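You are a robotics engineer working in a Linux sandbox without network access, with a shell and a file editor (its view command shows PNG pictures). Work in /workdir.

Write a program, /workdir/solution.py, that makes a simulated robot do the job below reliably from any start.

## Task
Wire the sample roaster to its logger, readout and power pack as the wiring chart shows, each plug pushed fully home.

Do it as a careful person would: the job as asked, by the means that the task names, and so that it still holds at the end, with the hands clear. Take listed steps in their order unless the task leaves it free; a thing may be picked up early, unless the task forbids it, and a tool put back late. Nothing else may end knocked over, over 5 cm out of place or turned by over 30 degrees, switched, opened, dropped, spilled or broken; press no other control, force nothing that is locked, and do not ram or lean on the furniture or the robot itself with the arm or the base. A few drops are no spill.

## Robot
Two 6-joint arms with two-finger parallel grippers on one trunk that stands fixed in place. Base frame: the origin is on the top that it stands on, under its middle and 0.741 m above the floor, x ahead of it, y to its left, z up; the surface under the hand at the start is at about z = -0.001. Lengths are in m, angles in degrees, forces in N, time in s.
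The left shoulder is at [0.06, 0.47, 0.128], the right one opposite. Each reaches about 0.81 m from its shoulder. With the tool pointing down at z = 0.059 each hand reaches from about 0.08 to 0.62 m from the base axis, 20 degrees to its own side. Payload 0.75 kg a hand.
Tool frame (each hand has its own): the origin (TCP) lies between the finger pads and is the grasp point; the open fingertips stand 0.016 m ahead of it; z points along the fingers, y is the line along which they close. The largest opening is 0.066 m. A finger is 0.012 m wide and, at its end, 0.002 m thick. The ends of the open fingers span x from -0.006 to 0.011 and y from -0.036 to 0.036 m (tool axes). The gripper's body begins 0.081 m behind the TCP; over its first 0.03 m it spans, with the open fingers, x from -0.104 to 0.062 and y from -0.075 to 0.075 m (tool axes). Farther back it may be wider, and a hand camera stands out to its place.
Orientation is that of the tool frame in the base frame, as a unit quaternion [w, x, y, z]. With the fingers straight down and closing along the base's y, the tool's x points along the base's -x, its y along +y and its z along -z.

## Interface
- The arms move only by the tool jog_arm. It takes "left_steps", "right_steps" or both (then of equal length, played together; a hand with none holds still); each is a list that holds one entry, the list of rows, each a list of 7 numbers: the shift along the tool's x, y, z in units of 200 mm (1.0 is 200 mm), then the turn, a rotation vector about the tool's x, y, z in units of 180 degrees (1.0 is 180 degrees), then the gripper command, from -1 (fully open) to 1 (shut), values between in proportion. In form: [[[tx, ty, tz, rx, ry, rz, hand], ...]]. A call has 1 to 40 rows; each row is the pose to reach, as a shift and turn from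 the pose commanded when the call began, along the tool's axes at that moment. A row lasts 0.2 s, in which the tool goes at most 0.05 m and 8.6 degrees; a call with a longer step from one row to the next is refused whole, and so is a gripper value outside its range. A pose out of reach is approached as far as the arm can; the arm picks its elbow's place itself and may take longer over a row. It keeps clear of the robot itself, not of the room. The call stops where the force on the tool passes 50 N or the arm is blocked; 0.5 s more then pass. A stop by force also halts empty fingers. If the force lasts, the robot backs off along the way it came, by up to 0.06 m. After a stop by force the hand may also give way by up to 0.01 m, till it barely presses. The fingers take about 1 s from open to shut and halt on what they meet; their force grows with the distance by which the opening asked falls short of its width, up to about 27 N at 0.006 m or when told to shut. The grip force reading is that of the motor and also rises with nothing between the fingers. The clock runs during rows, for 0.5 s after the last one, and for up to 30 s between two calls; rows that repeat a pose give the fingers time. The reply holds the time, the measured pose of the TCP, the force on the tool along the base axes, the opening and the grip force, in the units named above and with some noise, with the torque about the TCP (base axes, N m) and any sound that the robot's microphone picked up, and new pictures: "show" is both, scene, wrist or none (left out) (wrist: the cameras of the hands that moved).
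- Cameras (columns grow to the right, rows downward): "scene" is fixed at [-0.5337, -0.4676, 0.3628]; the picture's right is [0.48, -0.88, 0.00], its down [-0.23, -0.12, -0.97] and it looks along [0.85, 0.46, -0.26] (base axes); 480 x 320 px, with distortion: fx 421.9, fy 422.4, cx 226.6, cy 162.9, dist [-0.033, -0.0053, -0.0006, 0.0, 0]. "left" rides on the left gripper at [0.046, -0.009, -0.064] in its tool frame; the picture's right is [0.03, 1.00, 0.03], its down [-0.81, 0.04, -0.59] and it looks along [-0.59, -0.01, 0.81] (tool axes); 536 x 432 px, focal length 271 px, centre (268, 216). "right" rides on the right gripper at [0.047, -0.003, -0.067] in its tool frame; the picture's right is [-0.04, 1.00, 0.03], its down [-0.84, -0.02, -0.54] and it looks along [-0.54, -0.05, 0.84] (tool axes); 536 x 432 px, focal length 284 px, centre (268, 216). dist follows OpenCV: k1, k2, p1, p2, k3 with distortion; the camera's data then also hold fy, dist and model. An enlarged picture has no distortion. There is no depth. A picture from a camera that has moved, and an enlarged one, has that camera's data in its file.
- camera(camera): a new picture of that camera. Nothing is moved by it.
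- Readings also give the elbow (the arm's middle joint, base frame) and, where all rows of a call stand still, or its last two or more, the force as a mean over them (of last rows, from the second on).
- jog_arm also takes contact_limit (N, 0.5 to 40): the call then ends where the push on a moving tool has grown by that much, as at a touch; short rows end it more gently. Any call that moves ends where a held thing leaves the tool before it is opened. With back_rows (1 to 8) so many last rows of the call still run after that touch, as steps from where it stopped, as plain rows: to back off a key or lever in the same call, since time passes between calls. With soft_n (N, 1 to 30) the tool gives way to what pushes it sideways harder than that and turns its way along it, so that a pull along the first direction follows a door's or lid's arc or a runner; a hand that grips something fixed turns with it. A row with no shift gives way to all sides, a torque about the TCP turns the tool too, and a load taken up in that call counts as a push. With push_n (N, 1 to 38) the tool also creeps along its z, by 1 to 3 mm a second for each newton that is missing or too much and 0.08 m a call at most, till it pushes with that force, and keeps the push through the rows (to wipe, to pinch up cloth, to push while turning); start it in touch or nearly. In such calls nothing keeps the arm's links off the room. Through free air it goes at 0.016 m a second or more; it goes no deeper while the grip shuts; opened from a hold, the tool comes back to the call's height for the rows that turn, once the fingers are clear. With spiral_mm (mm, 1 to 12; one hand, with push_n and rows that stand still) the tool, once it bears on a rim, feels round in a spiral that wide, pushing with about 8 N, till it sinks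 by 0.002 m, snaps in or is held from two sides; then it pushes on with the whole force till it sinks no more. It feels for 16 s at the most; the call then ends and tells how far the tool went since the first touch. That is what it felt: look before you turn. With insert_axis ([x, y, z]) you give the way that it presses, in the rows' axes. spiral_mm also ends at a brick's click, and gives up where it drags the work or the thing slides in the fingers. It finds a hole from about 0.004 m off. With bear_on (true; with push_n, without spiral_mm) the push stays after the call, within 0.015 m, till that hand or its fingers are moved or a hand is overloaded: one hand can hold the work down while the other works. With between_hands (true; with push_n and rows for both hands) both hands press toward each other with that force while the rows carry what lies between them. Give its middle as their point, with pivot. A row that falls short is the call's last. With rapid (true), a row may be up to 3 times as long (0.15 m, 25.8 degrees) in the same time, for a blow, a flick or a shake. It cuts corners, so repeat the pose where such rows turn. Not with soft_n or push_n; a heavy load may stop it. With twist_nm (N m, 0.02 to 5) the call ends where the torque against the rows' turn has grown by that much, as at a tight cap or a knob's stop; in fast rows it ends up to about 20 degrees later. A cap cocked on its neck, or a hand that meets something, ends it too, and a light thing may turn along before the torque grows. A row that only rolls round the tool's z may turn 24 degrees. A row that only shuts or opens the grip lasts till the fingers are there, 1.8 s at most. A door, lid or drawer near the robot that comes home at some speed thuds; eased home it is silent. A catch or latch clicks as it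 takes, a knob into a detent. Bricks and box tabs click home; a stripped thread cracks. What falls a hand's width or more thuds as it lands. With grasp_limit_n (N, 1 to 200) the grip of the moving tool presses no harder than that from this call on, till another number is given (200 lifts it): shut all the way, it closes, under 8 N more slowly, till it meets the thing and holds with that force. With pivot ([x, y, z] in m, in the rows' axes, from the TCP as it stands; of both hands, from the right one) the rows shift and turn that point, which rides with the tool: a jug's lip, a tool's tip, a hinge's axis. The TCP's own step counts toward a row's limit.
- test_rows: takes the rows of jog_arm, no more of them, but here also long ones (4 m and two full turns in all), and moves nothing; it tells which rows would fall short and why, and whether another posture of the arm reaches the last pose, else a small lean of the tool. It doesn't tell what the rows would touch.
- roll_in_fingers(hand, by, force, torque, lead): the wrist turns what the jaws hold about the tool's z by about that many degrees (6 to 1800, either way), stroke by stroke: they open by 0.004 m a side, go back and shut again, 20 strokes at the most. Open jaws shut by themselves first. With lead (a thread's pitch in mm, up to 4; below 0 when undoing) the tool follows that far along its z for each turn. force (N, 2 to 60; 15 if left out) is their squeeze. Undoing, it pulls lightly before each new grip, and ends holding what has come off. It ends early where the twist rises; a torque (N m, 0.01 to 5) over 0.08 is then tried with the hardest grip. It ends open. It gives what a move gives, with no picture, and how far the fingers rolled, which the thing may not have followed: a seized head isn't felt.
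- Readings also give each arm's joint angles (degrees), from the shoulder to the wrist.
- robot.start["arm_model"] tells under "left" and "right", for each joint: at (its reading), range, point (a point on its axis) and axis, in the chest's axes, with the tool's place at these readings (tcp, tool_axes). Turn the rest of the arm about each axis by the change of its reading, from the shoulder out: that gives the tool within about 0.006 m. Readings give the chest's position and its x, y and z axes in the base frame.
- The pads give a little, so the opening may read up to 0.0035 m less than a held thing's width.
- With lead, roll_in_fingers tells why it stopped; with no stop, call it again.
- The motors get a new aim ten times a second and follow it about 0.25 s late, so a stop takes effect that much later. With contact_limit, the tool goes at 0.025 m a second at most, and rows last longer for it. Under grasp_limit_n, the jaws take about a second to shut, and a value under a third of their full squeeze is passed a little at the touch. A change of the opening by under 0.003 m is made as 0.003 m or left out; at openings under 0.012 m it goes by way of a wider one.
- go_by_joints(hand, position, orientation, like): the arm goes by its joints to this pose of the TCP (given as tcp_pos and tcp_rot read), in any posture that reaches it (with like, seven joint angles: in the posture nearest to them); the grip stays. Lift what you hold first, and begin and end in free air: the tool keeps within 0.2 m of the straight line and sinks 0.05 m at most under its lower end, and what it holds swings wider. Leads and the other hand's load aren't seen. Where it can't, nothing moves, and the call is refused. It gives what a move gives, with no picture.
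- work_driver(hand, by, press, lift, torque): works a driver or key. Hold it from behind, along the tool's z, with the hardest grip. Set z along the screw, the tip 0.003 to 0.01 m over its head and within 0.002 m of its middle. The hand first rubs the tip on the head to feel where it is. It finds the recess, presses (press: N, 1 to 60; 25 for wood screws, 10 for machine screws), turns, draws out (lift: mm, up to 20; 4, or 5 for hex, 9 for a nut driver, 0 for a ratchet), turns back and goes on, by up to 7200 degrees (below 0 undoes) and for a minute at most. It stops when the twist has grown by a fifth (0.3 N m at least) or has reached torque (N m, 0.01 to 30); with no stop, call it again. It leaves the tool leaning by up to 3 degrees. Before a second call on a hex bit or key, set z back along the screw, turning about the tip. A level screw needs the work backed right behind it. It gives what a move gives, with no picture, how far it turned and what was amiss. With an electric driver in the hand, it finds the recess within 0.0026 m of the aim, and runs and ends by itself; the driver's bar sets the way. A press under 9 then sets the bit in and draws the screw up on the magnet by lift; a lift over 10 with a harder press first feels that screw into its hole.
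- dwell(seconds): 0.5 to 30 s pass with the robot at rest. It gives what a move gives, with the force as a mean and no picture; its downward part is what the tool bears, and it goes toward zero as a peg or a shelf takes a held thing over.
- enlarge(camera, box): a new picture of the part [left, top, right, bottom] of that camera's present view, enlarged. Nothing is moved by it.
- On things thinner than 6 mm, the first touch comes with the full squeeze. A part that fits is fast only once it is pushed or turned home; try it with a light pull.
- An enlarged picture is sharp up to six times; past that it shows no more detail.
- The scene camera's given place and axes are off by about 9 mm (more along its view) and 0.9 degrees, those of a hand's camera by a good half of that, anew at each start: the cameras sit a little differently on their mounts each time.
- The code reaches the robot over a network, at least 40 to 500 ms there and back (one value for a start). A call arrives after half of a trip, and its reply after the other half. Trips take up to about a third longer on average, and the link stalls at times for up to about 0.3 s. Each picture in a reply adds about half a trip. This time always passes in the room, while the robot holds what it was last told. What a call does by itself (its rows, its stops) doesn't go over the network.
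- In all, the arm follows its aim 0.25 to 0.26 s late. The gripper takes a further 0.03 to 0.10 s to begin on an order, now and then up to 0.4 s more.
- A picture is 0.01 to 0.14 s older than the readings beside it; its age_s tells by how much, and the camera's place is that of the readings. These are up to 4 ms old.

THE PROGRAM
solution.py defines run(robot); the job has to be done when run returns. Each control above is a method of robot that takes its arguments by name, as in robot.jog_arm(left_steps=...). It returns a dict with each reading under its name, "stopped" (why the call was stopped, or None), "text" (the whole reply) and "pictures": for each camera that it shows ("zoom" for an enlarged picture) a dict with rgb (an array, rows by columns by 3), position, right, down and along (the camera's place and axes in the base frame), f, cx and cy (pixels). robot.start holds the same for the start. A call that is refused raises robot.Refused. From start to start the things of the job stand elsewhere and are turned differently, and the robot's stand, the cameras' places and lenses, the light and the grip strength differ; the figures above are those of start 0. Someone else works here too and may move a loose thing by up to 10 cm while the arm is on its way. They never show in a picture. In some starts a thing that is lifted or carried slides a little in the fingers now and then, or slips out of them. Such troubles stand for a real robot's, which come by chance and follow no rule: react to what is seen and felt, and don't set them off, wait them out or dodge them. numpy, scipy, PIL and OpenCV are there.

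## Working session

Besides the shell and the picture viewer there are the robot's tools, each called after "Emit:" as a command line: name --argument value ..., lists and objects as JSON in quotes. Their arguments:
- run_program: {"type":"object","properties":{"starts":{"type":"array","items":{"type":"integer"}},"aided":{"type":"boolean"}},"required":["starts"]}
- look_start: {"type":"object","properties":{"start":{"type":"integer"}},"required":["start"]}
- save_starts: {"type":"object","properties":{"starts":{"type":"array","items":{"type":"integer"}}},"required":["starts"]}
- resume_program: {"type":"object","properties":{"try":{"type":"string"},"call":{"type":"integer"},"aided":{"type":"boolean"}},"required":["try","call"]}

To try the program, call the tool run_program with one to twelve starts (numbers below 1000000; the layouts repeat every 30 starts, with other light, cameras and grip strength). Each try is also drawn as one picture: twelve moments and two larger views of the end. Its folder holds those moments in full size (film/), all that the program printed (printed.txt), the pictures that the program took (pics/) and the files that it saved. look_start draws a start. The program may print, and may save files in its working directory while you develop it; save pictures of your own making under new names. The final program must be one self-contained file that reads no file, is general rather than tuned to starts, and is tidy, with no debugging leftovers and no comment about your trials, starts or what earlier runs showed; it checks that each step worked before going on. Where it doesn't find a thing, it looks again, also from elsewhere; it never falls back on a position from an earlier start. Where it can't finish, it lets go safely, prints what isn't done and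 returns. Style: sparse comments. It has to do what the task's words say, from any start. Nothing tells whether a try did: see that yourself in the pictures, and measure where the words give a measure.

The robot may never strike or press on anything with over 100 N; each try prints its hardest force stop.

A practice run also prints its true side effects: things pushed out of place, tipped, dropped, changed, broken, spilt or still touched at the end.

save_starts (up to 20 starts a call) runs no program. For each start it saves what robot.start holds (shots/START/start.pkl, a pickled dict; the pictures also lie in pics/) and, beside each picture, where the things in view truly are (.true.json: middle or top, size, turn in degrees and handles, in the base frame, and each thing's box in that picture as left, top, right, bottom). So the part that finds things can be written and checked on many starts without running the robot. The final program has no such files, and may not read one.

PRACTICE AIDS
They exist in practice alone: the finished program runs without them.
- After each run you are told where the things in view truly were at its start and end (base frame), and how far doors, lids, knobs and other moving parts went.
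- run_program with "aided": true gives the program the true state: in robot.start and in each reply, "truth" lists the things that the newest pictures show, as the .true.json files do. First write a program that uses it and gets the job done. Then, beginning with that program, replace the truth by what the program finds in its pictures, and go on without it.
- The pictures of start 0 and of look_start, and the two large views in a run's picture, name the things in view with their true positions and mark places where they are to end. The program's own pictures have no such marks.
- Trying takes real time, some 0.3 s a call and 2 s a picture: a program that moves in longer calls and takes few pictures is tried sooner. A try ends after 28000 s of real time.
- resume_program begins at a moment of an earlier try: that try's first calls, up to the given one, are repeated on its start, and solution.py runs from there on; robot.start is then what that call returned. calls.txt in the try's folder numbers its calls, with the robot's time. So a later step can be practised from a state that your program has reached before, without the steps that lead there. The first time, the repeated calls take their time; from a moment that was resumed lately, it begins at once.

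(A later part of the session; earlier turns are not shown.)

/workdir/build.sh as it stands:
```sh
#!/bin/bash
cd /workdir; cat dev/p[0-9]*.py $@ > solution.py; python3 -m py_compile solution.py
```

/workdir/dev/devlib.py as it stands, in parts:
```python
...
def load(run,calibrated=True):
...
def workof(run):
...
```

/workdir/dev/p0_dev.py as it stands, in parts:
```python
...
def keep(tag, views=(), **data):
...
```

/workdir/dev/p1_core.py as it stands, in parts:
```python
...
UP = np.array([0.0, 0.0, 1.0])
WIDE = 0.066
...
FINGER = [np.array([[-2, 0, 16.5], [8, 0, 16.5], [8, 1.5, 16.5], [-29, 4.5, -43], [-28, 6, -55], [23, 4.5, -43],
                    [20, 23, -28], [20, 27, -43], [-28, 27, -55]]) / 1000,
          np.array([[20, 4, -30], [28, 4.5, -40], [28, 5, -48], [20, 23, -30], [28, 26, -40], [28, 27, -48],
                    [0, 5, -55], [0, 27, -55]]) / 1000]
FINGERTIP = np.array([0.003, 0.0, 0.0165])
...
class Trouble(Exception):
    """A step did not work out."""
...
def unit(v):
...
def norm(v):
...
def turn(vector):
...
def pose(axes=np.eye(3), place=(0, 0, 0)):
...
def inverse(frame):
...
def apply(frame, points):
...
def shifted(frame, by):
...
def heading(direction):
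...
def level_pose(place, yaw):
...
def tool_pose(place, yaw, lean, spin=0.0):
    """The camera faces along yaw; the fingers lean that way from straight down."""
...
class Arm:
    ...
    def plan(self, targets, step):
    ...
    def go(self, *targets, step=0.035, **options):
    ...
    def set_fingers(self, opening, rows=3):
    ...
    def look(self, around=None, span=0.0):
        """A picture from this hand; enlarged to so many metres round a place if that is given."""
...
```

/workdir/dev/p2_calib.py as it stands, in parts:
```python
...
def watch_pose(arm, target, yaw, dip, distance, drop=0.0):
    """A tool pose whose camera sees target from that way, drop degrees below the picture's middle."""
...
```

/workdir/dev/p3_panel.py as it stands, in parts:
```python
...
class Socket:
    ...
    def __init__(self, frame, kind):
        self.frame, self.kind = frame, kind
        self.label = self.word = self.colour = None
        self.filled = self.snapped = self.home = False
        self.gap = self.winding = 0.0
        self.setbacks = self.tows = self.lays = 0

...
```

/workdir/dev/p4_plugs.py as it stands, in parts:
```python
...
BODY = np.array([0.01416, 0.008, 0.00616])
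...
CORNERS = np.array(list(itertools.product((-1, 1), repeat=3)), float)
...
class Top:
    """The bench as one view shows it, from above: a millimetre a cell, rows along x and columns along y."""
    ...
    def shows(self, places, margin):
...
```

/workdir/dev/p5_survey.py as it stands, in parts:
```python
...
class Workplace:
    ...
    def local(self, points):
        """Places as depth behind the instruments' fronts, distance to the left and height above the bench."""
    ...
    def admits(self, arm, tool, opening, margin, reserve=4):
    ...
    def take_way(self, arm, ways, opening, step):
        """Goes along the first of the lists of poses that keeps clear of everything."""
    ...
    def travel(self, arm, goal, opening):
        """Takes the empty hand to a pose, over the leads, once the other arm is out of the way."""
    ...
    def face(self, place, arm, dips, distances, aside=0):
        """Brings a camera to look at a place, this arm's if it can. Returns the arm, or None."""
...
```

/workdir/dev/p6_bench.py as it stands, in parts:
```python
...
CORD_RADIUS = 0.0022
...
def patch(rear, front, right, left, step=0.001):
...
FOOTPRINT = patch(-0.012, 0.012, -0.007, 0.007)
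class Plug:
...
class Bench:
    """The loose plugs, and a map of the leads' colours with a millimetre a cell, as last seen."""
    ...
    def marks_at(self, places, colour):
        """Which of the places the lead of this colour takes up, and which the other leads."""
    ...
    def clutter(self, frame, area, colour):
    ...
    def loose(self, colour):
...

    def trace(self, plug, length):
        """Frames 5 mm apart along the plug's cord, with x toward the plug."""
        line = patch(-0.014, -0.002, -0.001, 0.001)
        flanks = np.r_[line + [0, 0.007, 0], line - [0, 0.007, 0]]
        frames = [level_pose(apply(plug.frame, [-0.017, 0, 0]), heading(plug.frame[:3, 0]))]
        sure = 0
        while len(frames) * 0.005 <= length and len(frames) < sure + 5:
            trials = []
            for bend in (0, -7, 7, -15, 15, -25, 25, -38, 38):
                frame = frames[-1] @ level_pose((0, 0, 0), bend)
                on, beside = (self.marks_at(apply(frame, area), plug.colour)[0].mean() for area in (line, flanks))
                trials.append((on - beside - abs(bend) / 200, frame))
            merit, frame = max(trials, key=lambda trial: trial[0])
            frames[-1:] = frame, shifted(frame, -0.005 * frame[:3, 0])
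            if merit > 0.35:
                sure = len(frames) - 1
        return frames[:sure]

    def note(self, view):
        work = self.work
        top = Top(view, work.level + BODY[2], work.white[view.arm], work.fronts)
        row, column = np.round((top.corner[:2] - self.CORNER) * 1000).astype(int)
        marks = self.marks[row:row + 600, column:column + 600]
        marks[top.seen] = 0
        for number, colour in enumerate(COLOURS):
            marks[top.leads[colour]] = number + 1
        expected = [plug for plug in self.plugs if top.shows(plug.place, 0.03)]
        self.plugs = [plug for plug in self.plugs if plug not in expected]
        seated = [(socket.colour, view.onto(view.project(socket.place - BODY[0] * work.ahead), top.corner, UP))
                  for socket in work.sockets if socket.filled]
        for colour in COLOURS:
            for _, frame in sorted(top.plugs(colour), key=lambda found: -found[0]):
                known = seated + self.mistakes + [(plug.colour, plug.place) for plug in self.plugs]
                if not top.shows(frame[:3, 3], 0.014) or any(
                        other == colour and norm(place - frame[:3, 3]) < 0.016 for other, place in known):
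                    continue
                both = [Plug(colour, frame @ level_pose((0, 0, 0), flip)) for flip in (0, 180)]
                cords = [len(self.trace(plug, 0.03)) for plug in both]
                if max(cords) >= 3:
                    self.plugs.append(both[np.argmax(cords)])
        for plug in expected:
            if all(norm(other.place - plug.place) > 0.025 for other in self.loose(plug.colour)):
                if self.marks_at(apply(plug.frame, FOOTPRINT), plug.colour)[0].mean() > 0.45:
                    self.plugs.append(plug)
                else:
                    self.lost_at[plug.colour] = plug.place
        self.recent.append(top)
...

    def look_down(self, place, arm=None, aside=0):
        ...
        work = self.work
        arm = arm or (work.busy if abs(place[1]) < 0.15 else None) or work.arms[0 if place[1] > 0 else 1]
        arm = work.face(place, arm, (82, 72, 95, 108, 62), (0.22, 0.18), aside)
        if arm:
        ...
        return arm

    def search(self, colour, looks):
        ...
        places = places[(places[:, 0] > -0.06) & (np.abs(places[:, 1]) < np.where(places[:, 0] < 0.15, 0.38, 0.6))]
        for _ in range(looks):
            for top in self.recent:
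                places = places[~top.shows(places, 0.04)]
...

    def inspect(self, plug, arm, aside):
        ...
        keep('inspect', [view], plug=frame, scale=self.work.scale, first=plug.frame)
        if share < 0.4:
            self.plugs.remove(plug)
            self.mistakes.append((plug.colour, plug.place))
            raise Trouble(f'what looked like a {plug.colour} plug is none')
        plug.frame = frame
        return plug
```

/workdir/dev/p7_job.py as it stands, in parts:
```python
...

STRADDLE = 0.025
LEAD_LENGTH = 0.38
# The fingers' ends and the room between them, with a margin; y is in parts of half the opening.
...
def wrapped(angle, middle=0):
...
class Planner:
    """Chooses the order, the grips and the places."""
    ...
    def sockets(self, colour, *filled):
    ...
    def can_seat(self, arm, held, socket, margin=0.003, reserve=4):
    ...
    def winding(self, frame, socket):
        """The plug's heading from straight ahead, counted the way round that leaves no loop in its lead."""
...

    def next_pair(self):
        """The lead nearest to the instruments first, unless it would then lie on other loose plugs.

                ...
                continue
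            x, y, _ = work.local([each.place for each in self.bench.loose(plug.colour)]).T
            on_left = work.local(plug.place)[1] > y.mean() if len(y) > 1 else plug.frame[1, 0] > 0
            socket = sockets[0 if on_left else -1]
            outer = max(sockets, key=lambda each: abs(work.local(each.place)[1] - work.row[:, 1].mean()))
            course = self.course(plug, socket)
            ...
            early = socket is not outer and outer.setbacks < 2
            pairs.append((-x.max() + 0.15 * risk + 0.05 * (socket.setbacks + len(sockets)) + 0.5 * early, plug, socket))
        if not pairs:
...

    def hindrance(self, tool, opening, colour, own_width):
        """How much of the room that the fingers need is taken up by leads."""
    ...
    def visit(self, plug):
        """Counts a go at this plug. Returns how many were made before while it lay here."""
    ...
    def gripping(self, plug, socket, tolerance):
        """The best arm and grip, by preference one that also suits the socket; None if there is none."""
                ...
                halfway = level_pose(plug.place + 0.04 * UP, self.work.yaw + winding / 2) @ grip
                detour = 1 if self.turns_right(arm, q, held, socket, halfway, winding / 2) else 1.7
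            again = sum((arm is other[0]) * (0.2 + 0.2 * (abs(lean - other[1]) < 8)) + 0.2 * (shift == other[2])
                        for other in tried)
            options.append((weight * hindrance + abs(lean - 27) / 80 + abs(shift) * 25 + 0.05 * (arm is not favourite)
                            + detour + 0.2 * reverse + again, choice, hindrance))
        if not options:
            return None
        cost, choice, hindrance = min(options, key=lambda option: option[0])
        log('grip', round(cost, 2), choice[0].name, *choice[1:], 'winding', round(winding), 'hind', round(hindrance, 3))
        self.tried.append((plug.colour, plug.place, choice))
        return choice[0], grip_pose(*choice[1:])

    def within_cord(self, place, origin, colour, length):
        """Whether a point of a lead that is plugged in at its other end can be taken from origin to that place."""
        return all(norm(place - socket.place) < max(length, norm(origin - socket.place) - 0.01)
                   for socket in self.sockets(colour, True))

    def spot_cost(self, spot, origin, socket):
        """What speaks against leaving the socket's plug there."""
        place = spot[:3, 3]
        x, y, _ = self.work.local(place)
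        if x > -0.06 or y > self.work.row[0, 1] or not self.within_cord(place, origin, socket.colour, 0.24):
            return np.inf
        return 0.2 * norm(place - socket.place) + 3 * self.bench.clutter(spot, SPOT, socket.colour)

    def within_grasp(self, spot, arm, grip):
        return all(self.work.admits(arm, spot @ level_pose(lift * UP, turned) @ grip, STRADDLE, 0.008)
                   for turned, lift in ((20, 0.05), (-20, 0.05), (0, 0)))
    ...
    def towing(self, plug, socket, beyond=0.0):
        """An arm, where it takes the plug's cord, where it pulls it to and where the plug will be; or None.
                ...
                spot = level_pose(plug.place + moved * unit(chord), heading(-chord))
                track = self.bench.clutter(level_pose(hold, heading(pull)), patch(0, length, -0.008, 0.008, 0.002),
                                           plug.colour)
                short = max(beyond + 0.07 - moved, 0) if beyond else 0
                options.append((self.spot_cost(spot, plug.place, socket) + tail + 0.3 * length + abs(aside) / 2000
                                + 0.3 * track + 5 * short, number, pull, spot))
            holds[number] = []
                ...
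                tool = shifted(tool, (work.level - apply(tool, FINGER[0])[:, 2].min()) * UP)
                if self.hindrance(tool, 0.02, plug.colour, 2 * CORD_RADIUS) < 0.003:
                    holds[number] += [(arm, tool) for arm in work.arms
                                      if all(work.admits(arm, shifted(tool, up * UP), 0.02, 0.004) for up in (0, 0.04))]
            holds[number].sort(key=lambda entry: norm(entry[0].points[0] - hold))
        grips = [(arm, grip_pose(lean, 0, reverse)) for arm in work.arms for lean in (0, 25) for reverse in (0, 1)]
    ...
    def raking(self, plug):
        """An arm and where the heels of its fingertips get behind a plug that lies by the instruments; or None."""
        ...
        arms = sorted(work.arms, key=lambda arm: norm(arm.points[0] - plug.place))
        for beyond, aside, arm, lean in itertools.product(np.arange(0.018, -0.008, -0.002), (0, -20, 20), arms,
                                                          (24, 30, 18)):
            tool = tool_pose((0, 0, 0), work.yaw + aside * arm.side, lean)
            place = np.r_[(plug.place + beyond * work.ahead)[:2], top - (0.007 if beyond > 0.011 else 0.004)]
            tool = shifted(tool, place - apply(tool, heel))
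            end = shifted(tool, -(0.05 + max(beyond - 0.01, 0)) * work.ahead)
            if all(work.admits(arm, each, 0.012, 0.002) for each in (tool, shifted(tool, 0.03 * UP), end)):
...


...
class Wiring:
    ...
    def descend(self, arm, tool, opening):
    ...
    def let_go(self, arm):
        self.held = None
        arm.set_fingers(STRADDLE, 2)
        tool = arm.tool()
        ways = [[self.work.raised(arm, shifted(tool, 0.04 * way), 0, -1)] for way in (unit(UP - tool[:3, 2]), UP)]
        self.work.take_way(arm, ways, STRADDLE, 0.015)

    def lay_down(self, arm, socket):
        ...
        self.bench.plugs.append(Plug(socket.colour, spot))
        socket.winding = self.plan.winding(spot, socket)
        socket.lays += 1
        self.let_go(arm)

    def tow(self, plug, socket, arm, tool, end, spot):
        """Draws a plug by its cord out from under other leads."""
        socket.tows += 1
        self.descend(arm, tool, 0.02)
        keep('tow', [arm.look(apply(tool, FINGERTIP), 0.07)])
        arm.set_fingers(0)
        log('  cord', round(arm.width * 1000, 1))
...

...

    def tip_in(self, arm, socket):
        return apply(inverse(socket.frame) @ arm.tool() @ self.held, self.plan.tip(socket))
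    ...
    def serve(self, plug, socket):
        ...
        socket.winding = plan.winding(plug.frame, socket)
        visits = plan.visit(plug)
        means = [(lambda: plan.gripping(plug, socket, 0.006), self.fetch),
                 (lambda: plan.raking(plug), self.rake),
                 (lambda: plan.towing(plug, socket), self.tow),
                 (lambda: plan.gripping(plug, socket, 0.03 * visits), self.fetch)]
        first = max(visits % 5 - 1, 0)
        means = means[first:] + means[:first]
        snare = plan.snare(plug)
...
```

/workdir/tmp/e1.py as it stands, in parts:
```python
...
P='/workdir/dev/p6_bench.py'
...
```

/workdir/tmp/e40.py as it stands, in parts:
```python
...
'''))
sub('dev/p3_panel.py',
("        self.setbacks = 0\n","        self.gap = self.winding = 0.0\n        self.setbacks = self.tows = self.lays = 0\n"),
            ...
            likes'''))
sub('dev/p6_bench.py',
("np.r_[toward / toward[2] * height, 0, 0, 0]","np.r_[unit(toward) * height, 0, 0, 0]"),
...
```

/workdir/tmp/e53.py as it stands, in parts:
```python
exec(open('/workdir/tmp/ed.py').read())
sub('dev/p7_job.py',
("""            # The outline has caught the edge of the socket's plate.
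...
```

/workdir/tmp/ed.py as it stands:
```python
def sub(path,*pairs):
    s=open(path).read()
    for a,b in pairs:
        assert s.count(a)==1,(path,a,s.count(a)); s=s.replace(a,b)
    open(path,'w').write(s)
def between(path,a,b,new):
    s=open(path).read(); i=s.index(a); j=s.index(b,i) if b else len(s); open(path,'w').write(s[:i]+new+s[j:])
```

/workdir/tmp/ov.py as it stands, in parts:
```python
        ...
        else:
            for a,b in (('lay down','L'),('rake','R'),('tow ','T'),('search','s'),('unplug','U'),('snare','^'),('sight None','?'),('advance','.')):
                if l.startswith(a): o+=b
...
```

View /workdir/tmp/m.png

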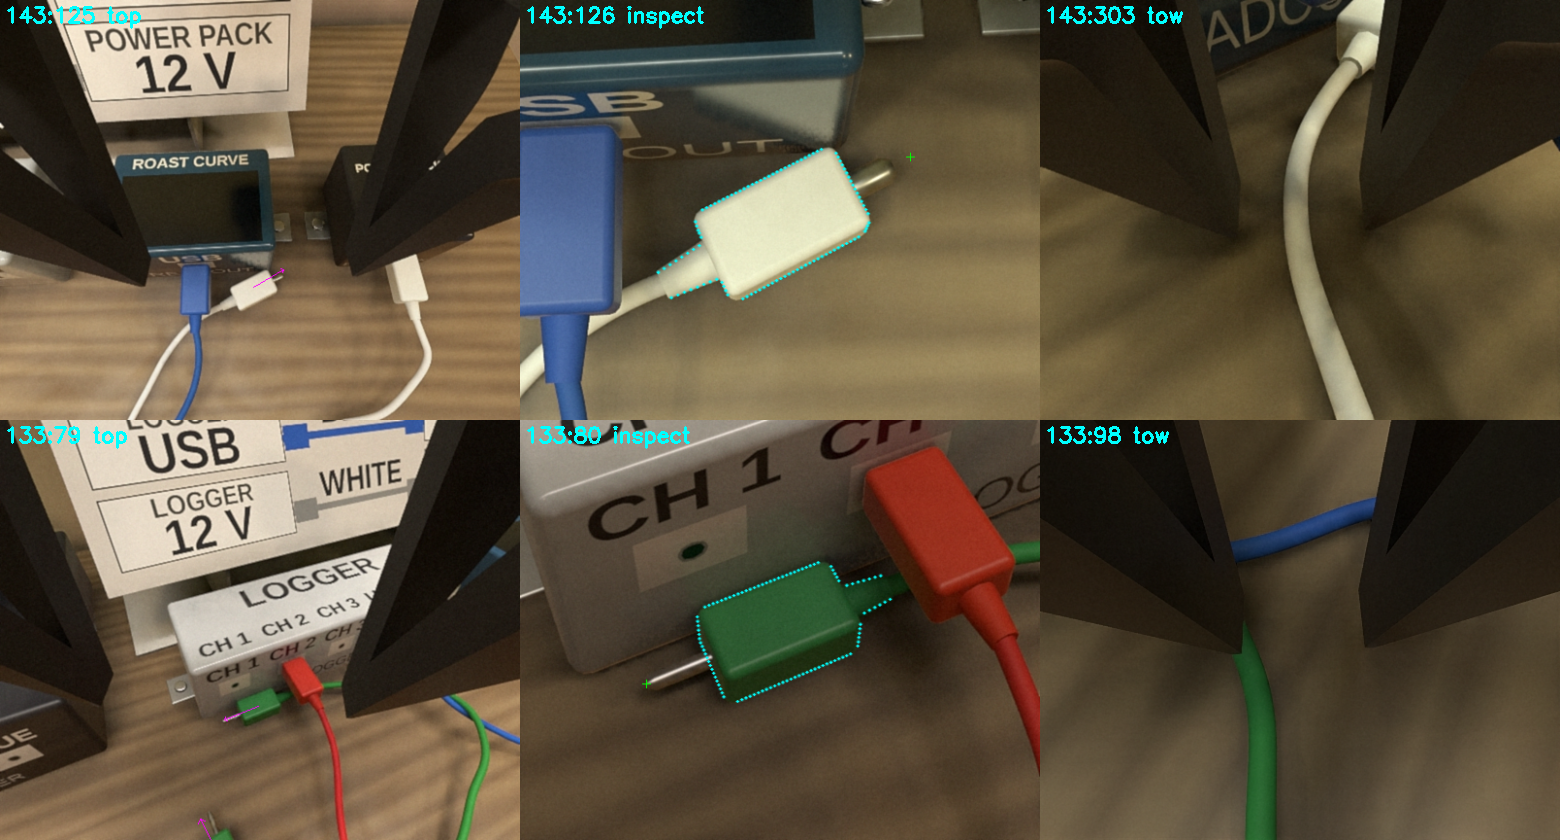

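```bash
cd /workdir && cat > tmp/h5.py <<'E'
exec(open('/workdir/dev/devlib.py').read())
def log(*a): pass
arms,R,work=workof('/workdir/runs/020_start134'); P=Planner(work,Bench(work,[]))
def pinch(plug):
    heel=FINGER[0][1]
    across=wrapped(2*(heading(plug.frame[:3,0])+90-work.yaw))/2
    for part,lean,arm in itertools.product((1,0.7),(32,40,25,46),arms):
        tool=tool_pose((0,0,0),work.yaw+across*part,lean)
        toward=unit(tool[:3,2]*[1,1,0])
        tool=shifted(tool,plug.place-0.008*toward-0.001*UP-apply(tool,heel))
        if all(work.admits(arm,e,0.037,0.002) for e in (tool,shifted(tool,.03*UP),shifted(tool,-.05*work.ahead))): return 'P' if part==1 else 'p'
    return ' '
for si in (8,2):
  s=work.sockets[si]; print('socket',si)
  for ang in (0,30,45,60,75,90,105,120,135,150):
    o=f'{ang:4d} '
    for d in (8,12,16,20,25,30,36,42,50):
        fr=level_pose(np.r_[(s.place-d/1000*work.ahead)[:2],work.level+BODY[2]],work.yaw-ang*(1 if si==8 else -1))
        if work.local(apply(fr,np.r_[CORNERS*BODY*.95,[[.023,0,0],[-.028,0,0]]]))[:,0].max()>0: o+='  -  |'; continue
        p=Plug(s.colour,fr); P.tried=[]
        r=P.raking(p); eff=r and (apply(r[1],FINGER[0][1])-p.place)@work.ahead>.011
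        o+=' '+('G' if P.gripping(p,s,.006) else ' ')+('R' if eff else ' ')+pinch(p)+' |'
    print(o,flush=True)
E
python3 -W ignore tmp/h5.py
```

```text
socket 8
   0   -  |  -  |  -  |  -  | GR  | GR  | GRp | GRp | GRP |
  30   -  |  -  |  -  | G   | GRp | GRP | GRP | GRP | GRP |
  45   -  |  -  |  -  | G p | GRp | GRP | GRP | GRP | GRP |
  60   -  |  -  |   P |   P |  RP | GRP | GRP | GRP | GRP |
  75   -  |   P |   P |   P |  RP |  RP | GRP | GRP | GRP |
  90    P |   P |   P |   P |  RP |  RP |  RP |  RP | GRP |
 105   -  |   P |   P |   P |  RP |  RP | GRP | GRP | GRP |
 120   -  |  -  |   P |   P | GRP | GRP | GRP | GRP | GRP |
 135   -  |  -  |  -  |   P | GRP | GRP | GRP | GRP | GRP |
 150   -  |  -  |  -  |  -  | GRp | GRP | GRP | GRP | GRP |
socket 2
   0   -  |  -  |  -  |  -  | GR  | GR  | GRp | GRp | GRP |
  30   -  |  -  |  -  | G p | GRp | GRP | GRP | GRP | GRP |
  45   -  |  -  |  -  | G p | GRP | GRP | GRP | GRP | GRP |
  60   -  |  -  |   P |   P |  RP | GRP | GRP | GRP | GRP |
  75   -  |   P |   P |   P |  RP |  RP | GRP | GRP | GRP |
  90    P |   P |   P |   P |  RP |  RP |  RP |  RP | GRP |
 105   -  |   P |   P |   P |  RP |  RP | GRP | GRP | GRP |
 120   -  |  -  |   P |   P |  RP | GRP | GRP | GRP | GRP |
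 135   -  |  -  |  -  | G P | GRP | GRP | GRP | GRP | GRP |
 150   -  |  -  |  -  |  -  | GRp | GRP | GRP | GRP | GRP |
```

```bash
cd /workdir && cat > tmp/e54.py <<'E'
exec(open('/workdir/tmp/ed.py').read())
sub('dev/p6_bench.py',
("""        sure = 0
        while len(frames) * 0.005 <= length and len(frames) < sure + 5:
""","""        sure = covered = 0
        while len(frames) * 0.005 <= length and len(frames) < sure + 5 + min(covered, 5):
"""),
("""            if merit > 0.35:
                sure = len(frames) - 1
""","""            if merit > 0.35:
                sure, covered = len(frames) - 1, 0
            else:
                covered += self.clutter(frame, line, plug.colour) > 0.3
"""),
("""    def trace(self, plug, length):""","""    def in_range(self, places, colour):
        \"\"\"Where a loose plug of this colour can be at all.\"\"\"
        ends = [socket for socket in self.work.sockets if socket.colour == colour]
        aside = np.min([np.abs((places - socket.place) @ self.work.fronts[:3, 1]) for socket in ends], axis=0)
        return (aside < 0.45) & np.all([norm(places - socket.place) < 0.55 for socket in ends if socket.filled], axis=0)

    def trace(self, plug, length):"""),
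("""                if not top.shows(frame[:3, 3], 0.014) or any(""","""                if not top.shows(frame[:3, 3], 0.014) or not self.in_range(frame[:3, 3], colour) or any("""),
("""                cords = [len(self.trace(plug, 0.03)) for plug in both]
                if max(cords) >= 3:
""","""                cords = [len(self.trace(plug, 0.03)) or min(len(self.trace(plug, 0.055)), 3) for plug in both]
                if max(cords) >= 3:
"""),
("""                if self.marks_at(apply(plug.frame, FOOTPRINT), plug.colour)[0].mean() > 0.45:
""","""                own, others = np.mean(self.marks_at(apply(plug.frame, FOOTPRINT), plug.colour), axis=1)
                if own > max(0.45 * (1 - others), 0.1):
"""),
("(82, 72, 95, 108, 62), (0.22, 0.18), aside)","(82, 72, 95, 108, 62, 52, 45), (0.22, 0.18, 0.15), aside)"),
("""        for _ in range(looks):
""","""        places = places[self.in_range(places, colour)]
        for _ in range(looks):
"""),
("""        if share < 0.4:
            self.plugs.remove(plug)
            self.mistakes.append((plug.colour, plug.place))
            raise Trouble(f'what looked like a {plug.colour} plug is none')
        plug.frame = frame
""","""        if share >= 0.4:
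            plug.frame = frame
        elif self.clutter(plug.frame, FOOTPRINT, plug.colour) < 0.3:
            self.plugs.remove(plug)
            self.mistakes.append((plug.colour, plug.place))
            raise Trouble(f'what looked like a {plug.colour} plug is none')
"""))
sub('dev/p3_panel.py',("self.label = self.word = self.colour = None","self.label = self.word = self.colour = self.laid_at = None"))
sub('dev/p7_job.py',
("""STRADDLE = 0.025
""","""# The fingers' openings round a cord, across a plug and from end to end of its body.
ROUND_CORD, STRADDLE, END_TO_END = 0.02, 0.025, 0.038
"""),
("""    def next_pair(self):""","""    def socket_for(self, plug):
        sockets, plugs = self.sockets(plug.colour, False), self.bench.loose(plug.colour)
        for socket, other in itertools.permutations(sockets, 2):
            if socket.laid_at is not None:
                return socket if plug is min(plugs, key=lambda each: norm(each.place - socket.laid_at)) else other
        leftmost = max(plugs, key=lambda each: self.work.local(each.place)[1])
        on_left = plug is leftmost if len(plugs) > 1 else plug.frame[1, 0] > 0
        return sockets[0 if on_left else -1]

    def next_pair(self):"""),
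("""            x, y, _ = work.local([each.place for each in self.bench.loose(plug.colour)]).T
            on_left = work.local(plug.place)[1] > y.mean() if len(y) > 1 else plug.frame[1, 0] > 0
            socket = sockets[0 if on_left else -1]
""","""            distance = min(-work.local(each.place)[0] for each in self.bench.loose(plug.colour))
            socket = self.socket_for(plug)
"""),
("pairs.append((-x.max() + 0.15","pairs.append((distance + 0.15"),
("""winding / 2) else 1.7
""","""winding / 2) else 1.7
            elif not all(self.can_seat(arm, pose(turn([0, slip, 0]) @ held[:3, :3], held[:3, 3]), socket, 0, 0)
                         for slip in (-0.13, 0.13)):
                detour = 0.15
"""),
("""                track = self.bench.clutter(level_pose(hold, heading(pull)), patch(0, length, -0.008, 0.008, 0.002),
                                           plug.colour)
""","""                track = patch(0, length, -0.008, 0.008, 0.002)
                crossed = track[self.bench.marks_at(apply(level_pose(hold, heading(pull)), track), plug.colour)[1], 0]
                ploughed = length - crossed[5] if len(crossed) > 5 else 0
"""),
("+ 0.3 * track + 5 * short","+ 1.5 * ploughed + 5 * short"),
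("self.hindrance(tool, 0.02, plug","self.hindrance(tool, ROUND_CORD, plug"),
("""                    holds[number] += [(arm, tool) for arm in work.arms
                                      if all(work.admits(arm, shifted(tool, up * UP), 0.02, 0.004) for up in (0, 0.04))]
""","""                    holds[number] += [(arm, tool) for arm in work.arms if all(
                        work.admits(arm, shifted(tool, up * UP), ROUND_CORD, 0.004) for up in (0, 0.04))]
"""),
("""itertools.product(np.arange(0.018, -0.008, -0.002), (0, -20, 20), arms,
                                                          (24, 30, 18)):""","""itertools.product((0.018, 0.015, 0.012), (0, -20, 20), arms, (24, 30, 18)):"""),
("top - (0.007 if beyond > 0.011 else 0.004)]","top - 0.007]"),
("-(0.05 + max(beyond - 0.01, 0)) * work.ahead","-(0.04 + beyond) * work.ahead"),
("""        return None


class Mouth:""","""        return None

    def pinching(self, plug):
        \"\"\"An arm, where it takes a plug by the ends of its body and where it draws it off the fronts; or None.\"\"\"
        work, heel = self.work, FINGER[0][1]
        distance = -work.local(plug.place)[0]
        if distance > 0.055:
            return None
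        across = wrapped(2 * (heading(plug.frame[:3, 0]) + 90 - work.yaw)) / 2
        arms = sorted(work.arms, key=lambda arm: norm(arm.points[0] - plug.place))
        for askew, arm, lean in itertools.product((0, -10, 10, -18, 18), arms, (32, 40, 25, 46, 18)):
            tool = tool_pose((0, 0, 0), work.yaw + across + askew, lean)
            tool = shifted(tool, plug.place - 0.008 * unit(tool[:3, 2] * [1, 1, 0]) - 0.001 * UP - apply(tool, heel))
            end = shifted(tool, 0.002 * UP - (0.075 - distance) * work.ahead)
            if all(work.admits(arm, each, END_TO_END, 0.002, 2) for each in (tool, shifted(tool, 0.03 * UP), end)):
                log('pinch', round(across), askew, arm.name, lean)
                return arm, tool, end
        return None


class Mouth:"""),
("""        arm.set_fingers(STRADDLE, 2)
        tool = arm.tool()
""","""        arm.set_fingers(np.clip(arm.opening or arm.width + 0.008, STRADDLE, WIDE), 2)
        tool = arm.tool()
"""),
("self.work.take_way(arm, ways, STRADDLE, 0.015)","self.work.take_way(arm, ways, arm.opening, 0.015)"),
("""        socket.winding = self.plan.winding(spot, socket)
""","""        socket.laid_at, socket.winding = spot[:3, 3], self.plan.winding(spot, socket)
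"""),
("""        self.descend(arm, tool, 0.02)
        keep('tow', [arm.look(apply(tool, FINGERTIP), 0.07)])
""","""        work.travel(arm, shifted(tool, 0.03 * UP), 0.032)
        top = Top(arm.look(), work.level + CORD_RADIUS, work.white[arm], work.fronts)
        x, y, _ = (apply(inverse(tool), top.places[top.leads[plug.colour]]) - FINGERTIP).T
        aside = y[(np.abs(x) < 0.008) & (np.abs(y) < 0.014)]
        if len(aside) > 15:
            centred = shifted(tool, np.median(aside) * tool[:3, 1])
            tool = centred if work.admits(arm, centred, ROUND_CORD, 0.001, 1) else tool
        log('  aside', len(aside), np.median(aside) * 1000 if len(aside) else None)
        self.descend(arm, tool, ROUND_CORD)
        keep('tow', [top.view, arm.look(apply(tool, FINGERTIP), 0.07)])
"""),
("""        socket.tows += 1
""","""        work = self.work
        socket.tows += 1
"""),
("""    def tip_in(self, arm, socket):""","""    def pinch(self, plug, socket, arm, tool, end):
        self.descend(arm, tool, END_TO_END)
        keep('pinch', [arm.look(apply(tool, FINGERTIP), 0.07)])
        arm.set_fingers(0)
        log('  ends', round(arm.width * 1000, 1))
        if arm.width < 0.008:
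            raise Trouble(f'the fingers do not hold the {plug.colour} plug')
        arm.go(end, step=0.008)
        plug.frame = shifted(plug.frame, (end - tool)[:3, 3] * [1, 1, 0])
        self.let_go(arm)

    def tip_in(self, arm, socket):"""),
("""                 (lambda: plan.towing(plug, socket), self.tow),
""","""                 (lambda: plan.pinching(plug), self.pinch),
                 (lambda: plan.towing(plug, socket), self.tow),
"""),
("        first = max(visits % 5 - 1, 0)\n","        first = max(visits % 6 - 1, 0)\n"),
("""        visits = plan.visit(plug)
""","""        visits = plan.visit(plug)
        socket.setbacks += visits > 2
"""),
)
E
python3 tmp/e54.py && sed -i "s/('rake','R'),/('rake','R'),('pinch','P'),/" tmp/ov.py && cat > tmp/h6.py <<'E'
exec(open('/workdir/dev/devlib.py').read())
def log(*a): pass
arms,R,work=workof(f'/workdir/runs/020_start{sys.argv[1]}')
def can(place):
    for arm in arms:
        for dip,distance,turned in itertools.product((82, 72, 95, 108, 62, 52, 45), (0.22, 0.18, 0.15),(0,-25,25,-55,-90)):
            if (dip>60 or abs(turned)<30) and work.admits(arm,watch_pose(arm,place,work.yaw+turned*arm.side,dip,distance,16),WIDE,.015): return '%4d'%dip
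    return '   X'
for x in (-.01,-.04,-.08,-.3):
    print(x,''.join(can(apply(work.fronts,[x,y,work.level])) for y in np.arange(work.row[0,1]+.12,work.row[-1,1]-.13,-.05)))
E
python3 -W ignore tmp/h6.py 133 & python3 -W ignore tmp/h6.py 134; wait
cat > tmp/h7.py <<'E'
import json,glob,numpy as np
# lateral distance of plugs at the start from the devices that hold their sockets
f=sorted(glob.glob('/workdir/shots/*/pics/*.true.json')+glob.glob('/workdir/shots/*/*.true.json')); print(len(f))
d=json.load(open(f[0])); print(str(d)[:700])
E
python3 tmp/h7.py
```

```text
-0.01   82  72  52  52  52  52  72  62  62  52  45  82  82  82  82  82  82  82
-0.04   82  82  72  62  62  62  72  82  62  52  45  82  82  82  82  82  82  82
-0.08   82  82  82  82  82  82  82  82  62  62  45  82  82  82  82  82  82  82
-0.3   95  82  82  82  82  82  82  82  82  82  95  82  82  82  82  82  95  95
-0.01   82  72  52  52  52  52  62  62  52  52  45  82  82  82  82  82  82  82  82
-0.04   82  72  72  62  62  62  72  72  62  52  45  82  82  82  82  82  82  82  82
-0.08   82  82  82  82  82  82  82  82  72  52  52  82  82  82  82  82  82  82  82
-0.3   82  82  82  82  82  82  82  82  82  82  82  82  82  82  82  95  45   X   X
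108
{'time_s': 0.0, 'things': [{'name': 'red lead', 'centre': [0.219, -0.026, 0.001], 'corners': [[0.16, -0.216, 0.005], [0.16, -0.216, 0.005], [0.304, 0.16, 0.005], [0.304, 0.16, 0.005]], 'top_z': 0.005, 'box': [247, 0, 356, 53]}, {'name': 'red plug', 'centre': [0.307, 0.184, 0.005], 'size': [0.016, 0.012, 0.051], 'yaw': -6.0, 'tilt': 90, 'foot_top_z': [-0.001, 0.011], 'box': [355, 43, 408, 67]}, {'name': 'red plug', 'centre': [0.16, -0.24, 0.005], 'size': [0.016, 0.012, 0.051], 'yaw': 179.0, 'tilt': 90, 'foot_top_z': [-0.001, 0.011]}, {'name': 'yellow lead', 'centre': [0.156, -0.103, 0.003], 'corners': [[0.145, 0.094, 0.005], [0.133, -0.307, 0.005], [0.133, -0.307, 0.005], [0.145, 0.094, 0.005
```

```bash
cd /workdir && cat > tmp/e55.py <<'E'
exec(open('/workdir/tmp/ed.py').read())
sub('dev/p6_bench.py',("""        arm = work.face(place, arm, (82, 72, 95, 108, 62, 52, 45), (0.22, 0.18, 0.15), aside)
""","""        arm = (work.face(place, arm, (82, 72, 95, 108, 62), (0.22, 0.18), aside)
               or work.face(place, arm, (72, 62, 52, 45), (0.15, 0.18, 0.22), aside))
"""))
E
python3 tmp/e55.py; cat > tmp/h7.py <<'E'
import json,glob,numpy as np,collections
out=collections.defaultdict(list)
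for s in sorted(glob.glob('/workdir/shots/*')):
    T={}
    for f in glob.glob(s+'/pics/*.true.json')+glob.glob(s+'/*.true.json'):
        for t in json.load(open(f))['things']:
            if 'centre' in t: T[t['name'],tuple(t['centre'])]=t
    if s.endswith('/0'): print(sorted({n for n,_ in T}))
    lg=[t for (n,_),t in T.items() if n=='logger']
    if not lg: continue
    a=np.radians(lg[0]['yaw']); a=(a+np.pi/4)%(np.pi/2)-np.pi/4
    for (n,c),t in T.items():
        if n.endswith(' plug'): out[n].append((np.array(c)-lg[0]['centre'])@[-np.sin(a),np.cos(a),0])
for n,v in out.items(): print(n,len(v),np.round(np.percentile(v,[0,5,50,95,100]),2))
E
python3 tmp/h7.py; python3 - <<'E'
exec(open('/workdir/dev/devlib.py').read())
def log(*a): pass
arms,R,work=workof('/workdir/runs/020_start134'); print((work.row[:,1]-work.row[5,1]).round(2))
E
```

```text
['blue lead', 'blue plug', 'green lead', 'green plug', 'red lead', 'red plug', 'tube cap', 'white lead', 'white plug', 'wiring chart', 'yellow lead', 'yellow plug']
[ 0.31  0.26  0.2   0.09  0.04  0.   -0.04 -0.09 -0.21 -0.34]
```

```bash
cd /workdir && sed -i "s/n=='logger'/n=='wiring chart'/" tmp/h7.py && python3 tmp/h7.py; python3 - <<'E'
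exec(open('/workdir/dev/devlib.py').read())
def log(*a): pass
for st in (134,133):
  arms,R,work=workof(f'/workdir/runs/020_start{st}')
  for t,vs,d in R:
    c=[x for v in vs for x in (v.truth or []) if x['name']=='wiring chart']
    if c: print((work.row[:,1]-work.local(np.array(c[0]['centre']))[1]).round(2)); break
E
```

```text
['blue lead', 'blue plug', 'green lead', 'green plug', 'red lead', 'red plug', 'tube cap', 'white lead', 'white plug', 'wiring chart', 'yellow lead', 'yellow plug']
red plug 60 [-0.23 -0.19  0.11  0.44  0.44]
yellow plug 53 [-0.28 -0.22 -0.02  0.37  0.44]
green plug 60 [-0.21 -0.12  0.11  0.36  0.38]
blue plug 60 [-0.28 -0.23 -0.04  0.16  0.21]
white plug 53 [-0.32 -0.28 -0.06  0.27  0.3 ]
[ 0.39  0.33  0.28  0.17  0.12  0.08  0.03 -0.01 -0.13 -0.26]
[ 0.38  0.33  0.28  0.16  0.12  0.08  0.04 -0.   -0.13 -0.26]
```

```bash
cd /workdir && sed -i 's/(aside < 0.45)/(aside < 0.48)/' dev/p6_bench.py && python3 -W ignore tmp/t7.py 121 123 && ./build.sh dev/zdev.py
```

```text
121 {'r': 2, 'y': 2, 'g': 2, 'b': 2, 'w': 2} trace [40, 40, 40, 40, 40, 40, 40, 40, 40, 40] grips [4, 4, 3, 7, 7, 11, 12, 9, 7, 7]
    b8:r25L g2:l35 b6:NONE(notow) g3:l25 r0:l35 r4:l35 y1:r25L y5:r30 w9:r25 w7:r25 1.1 1.2
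123 {'r': 2, 'y': 2, 'g': 2, 'b': 2, 'w': 2} trace [40, 40, 40, 40, 40, 40, 40, 40, 40, 40] grips [3, 3, 3, 7, 11, 12, 10, 7, 7, 7]
    g2:l35 g3:l35 b8:r25 b6:r25 r0:l35 r4:l25 w9:r25 w7:r25 y1:r25L y5:r35 0.3 0.7
```

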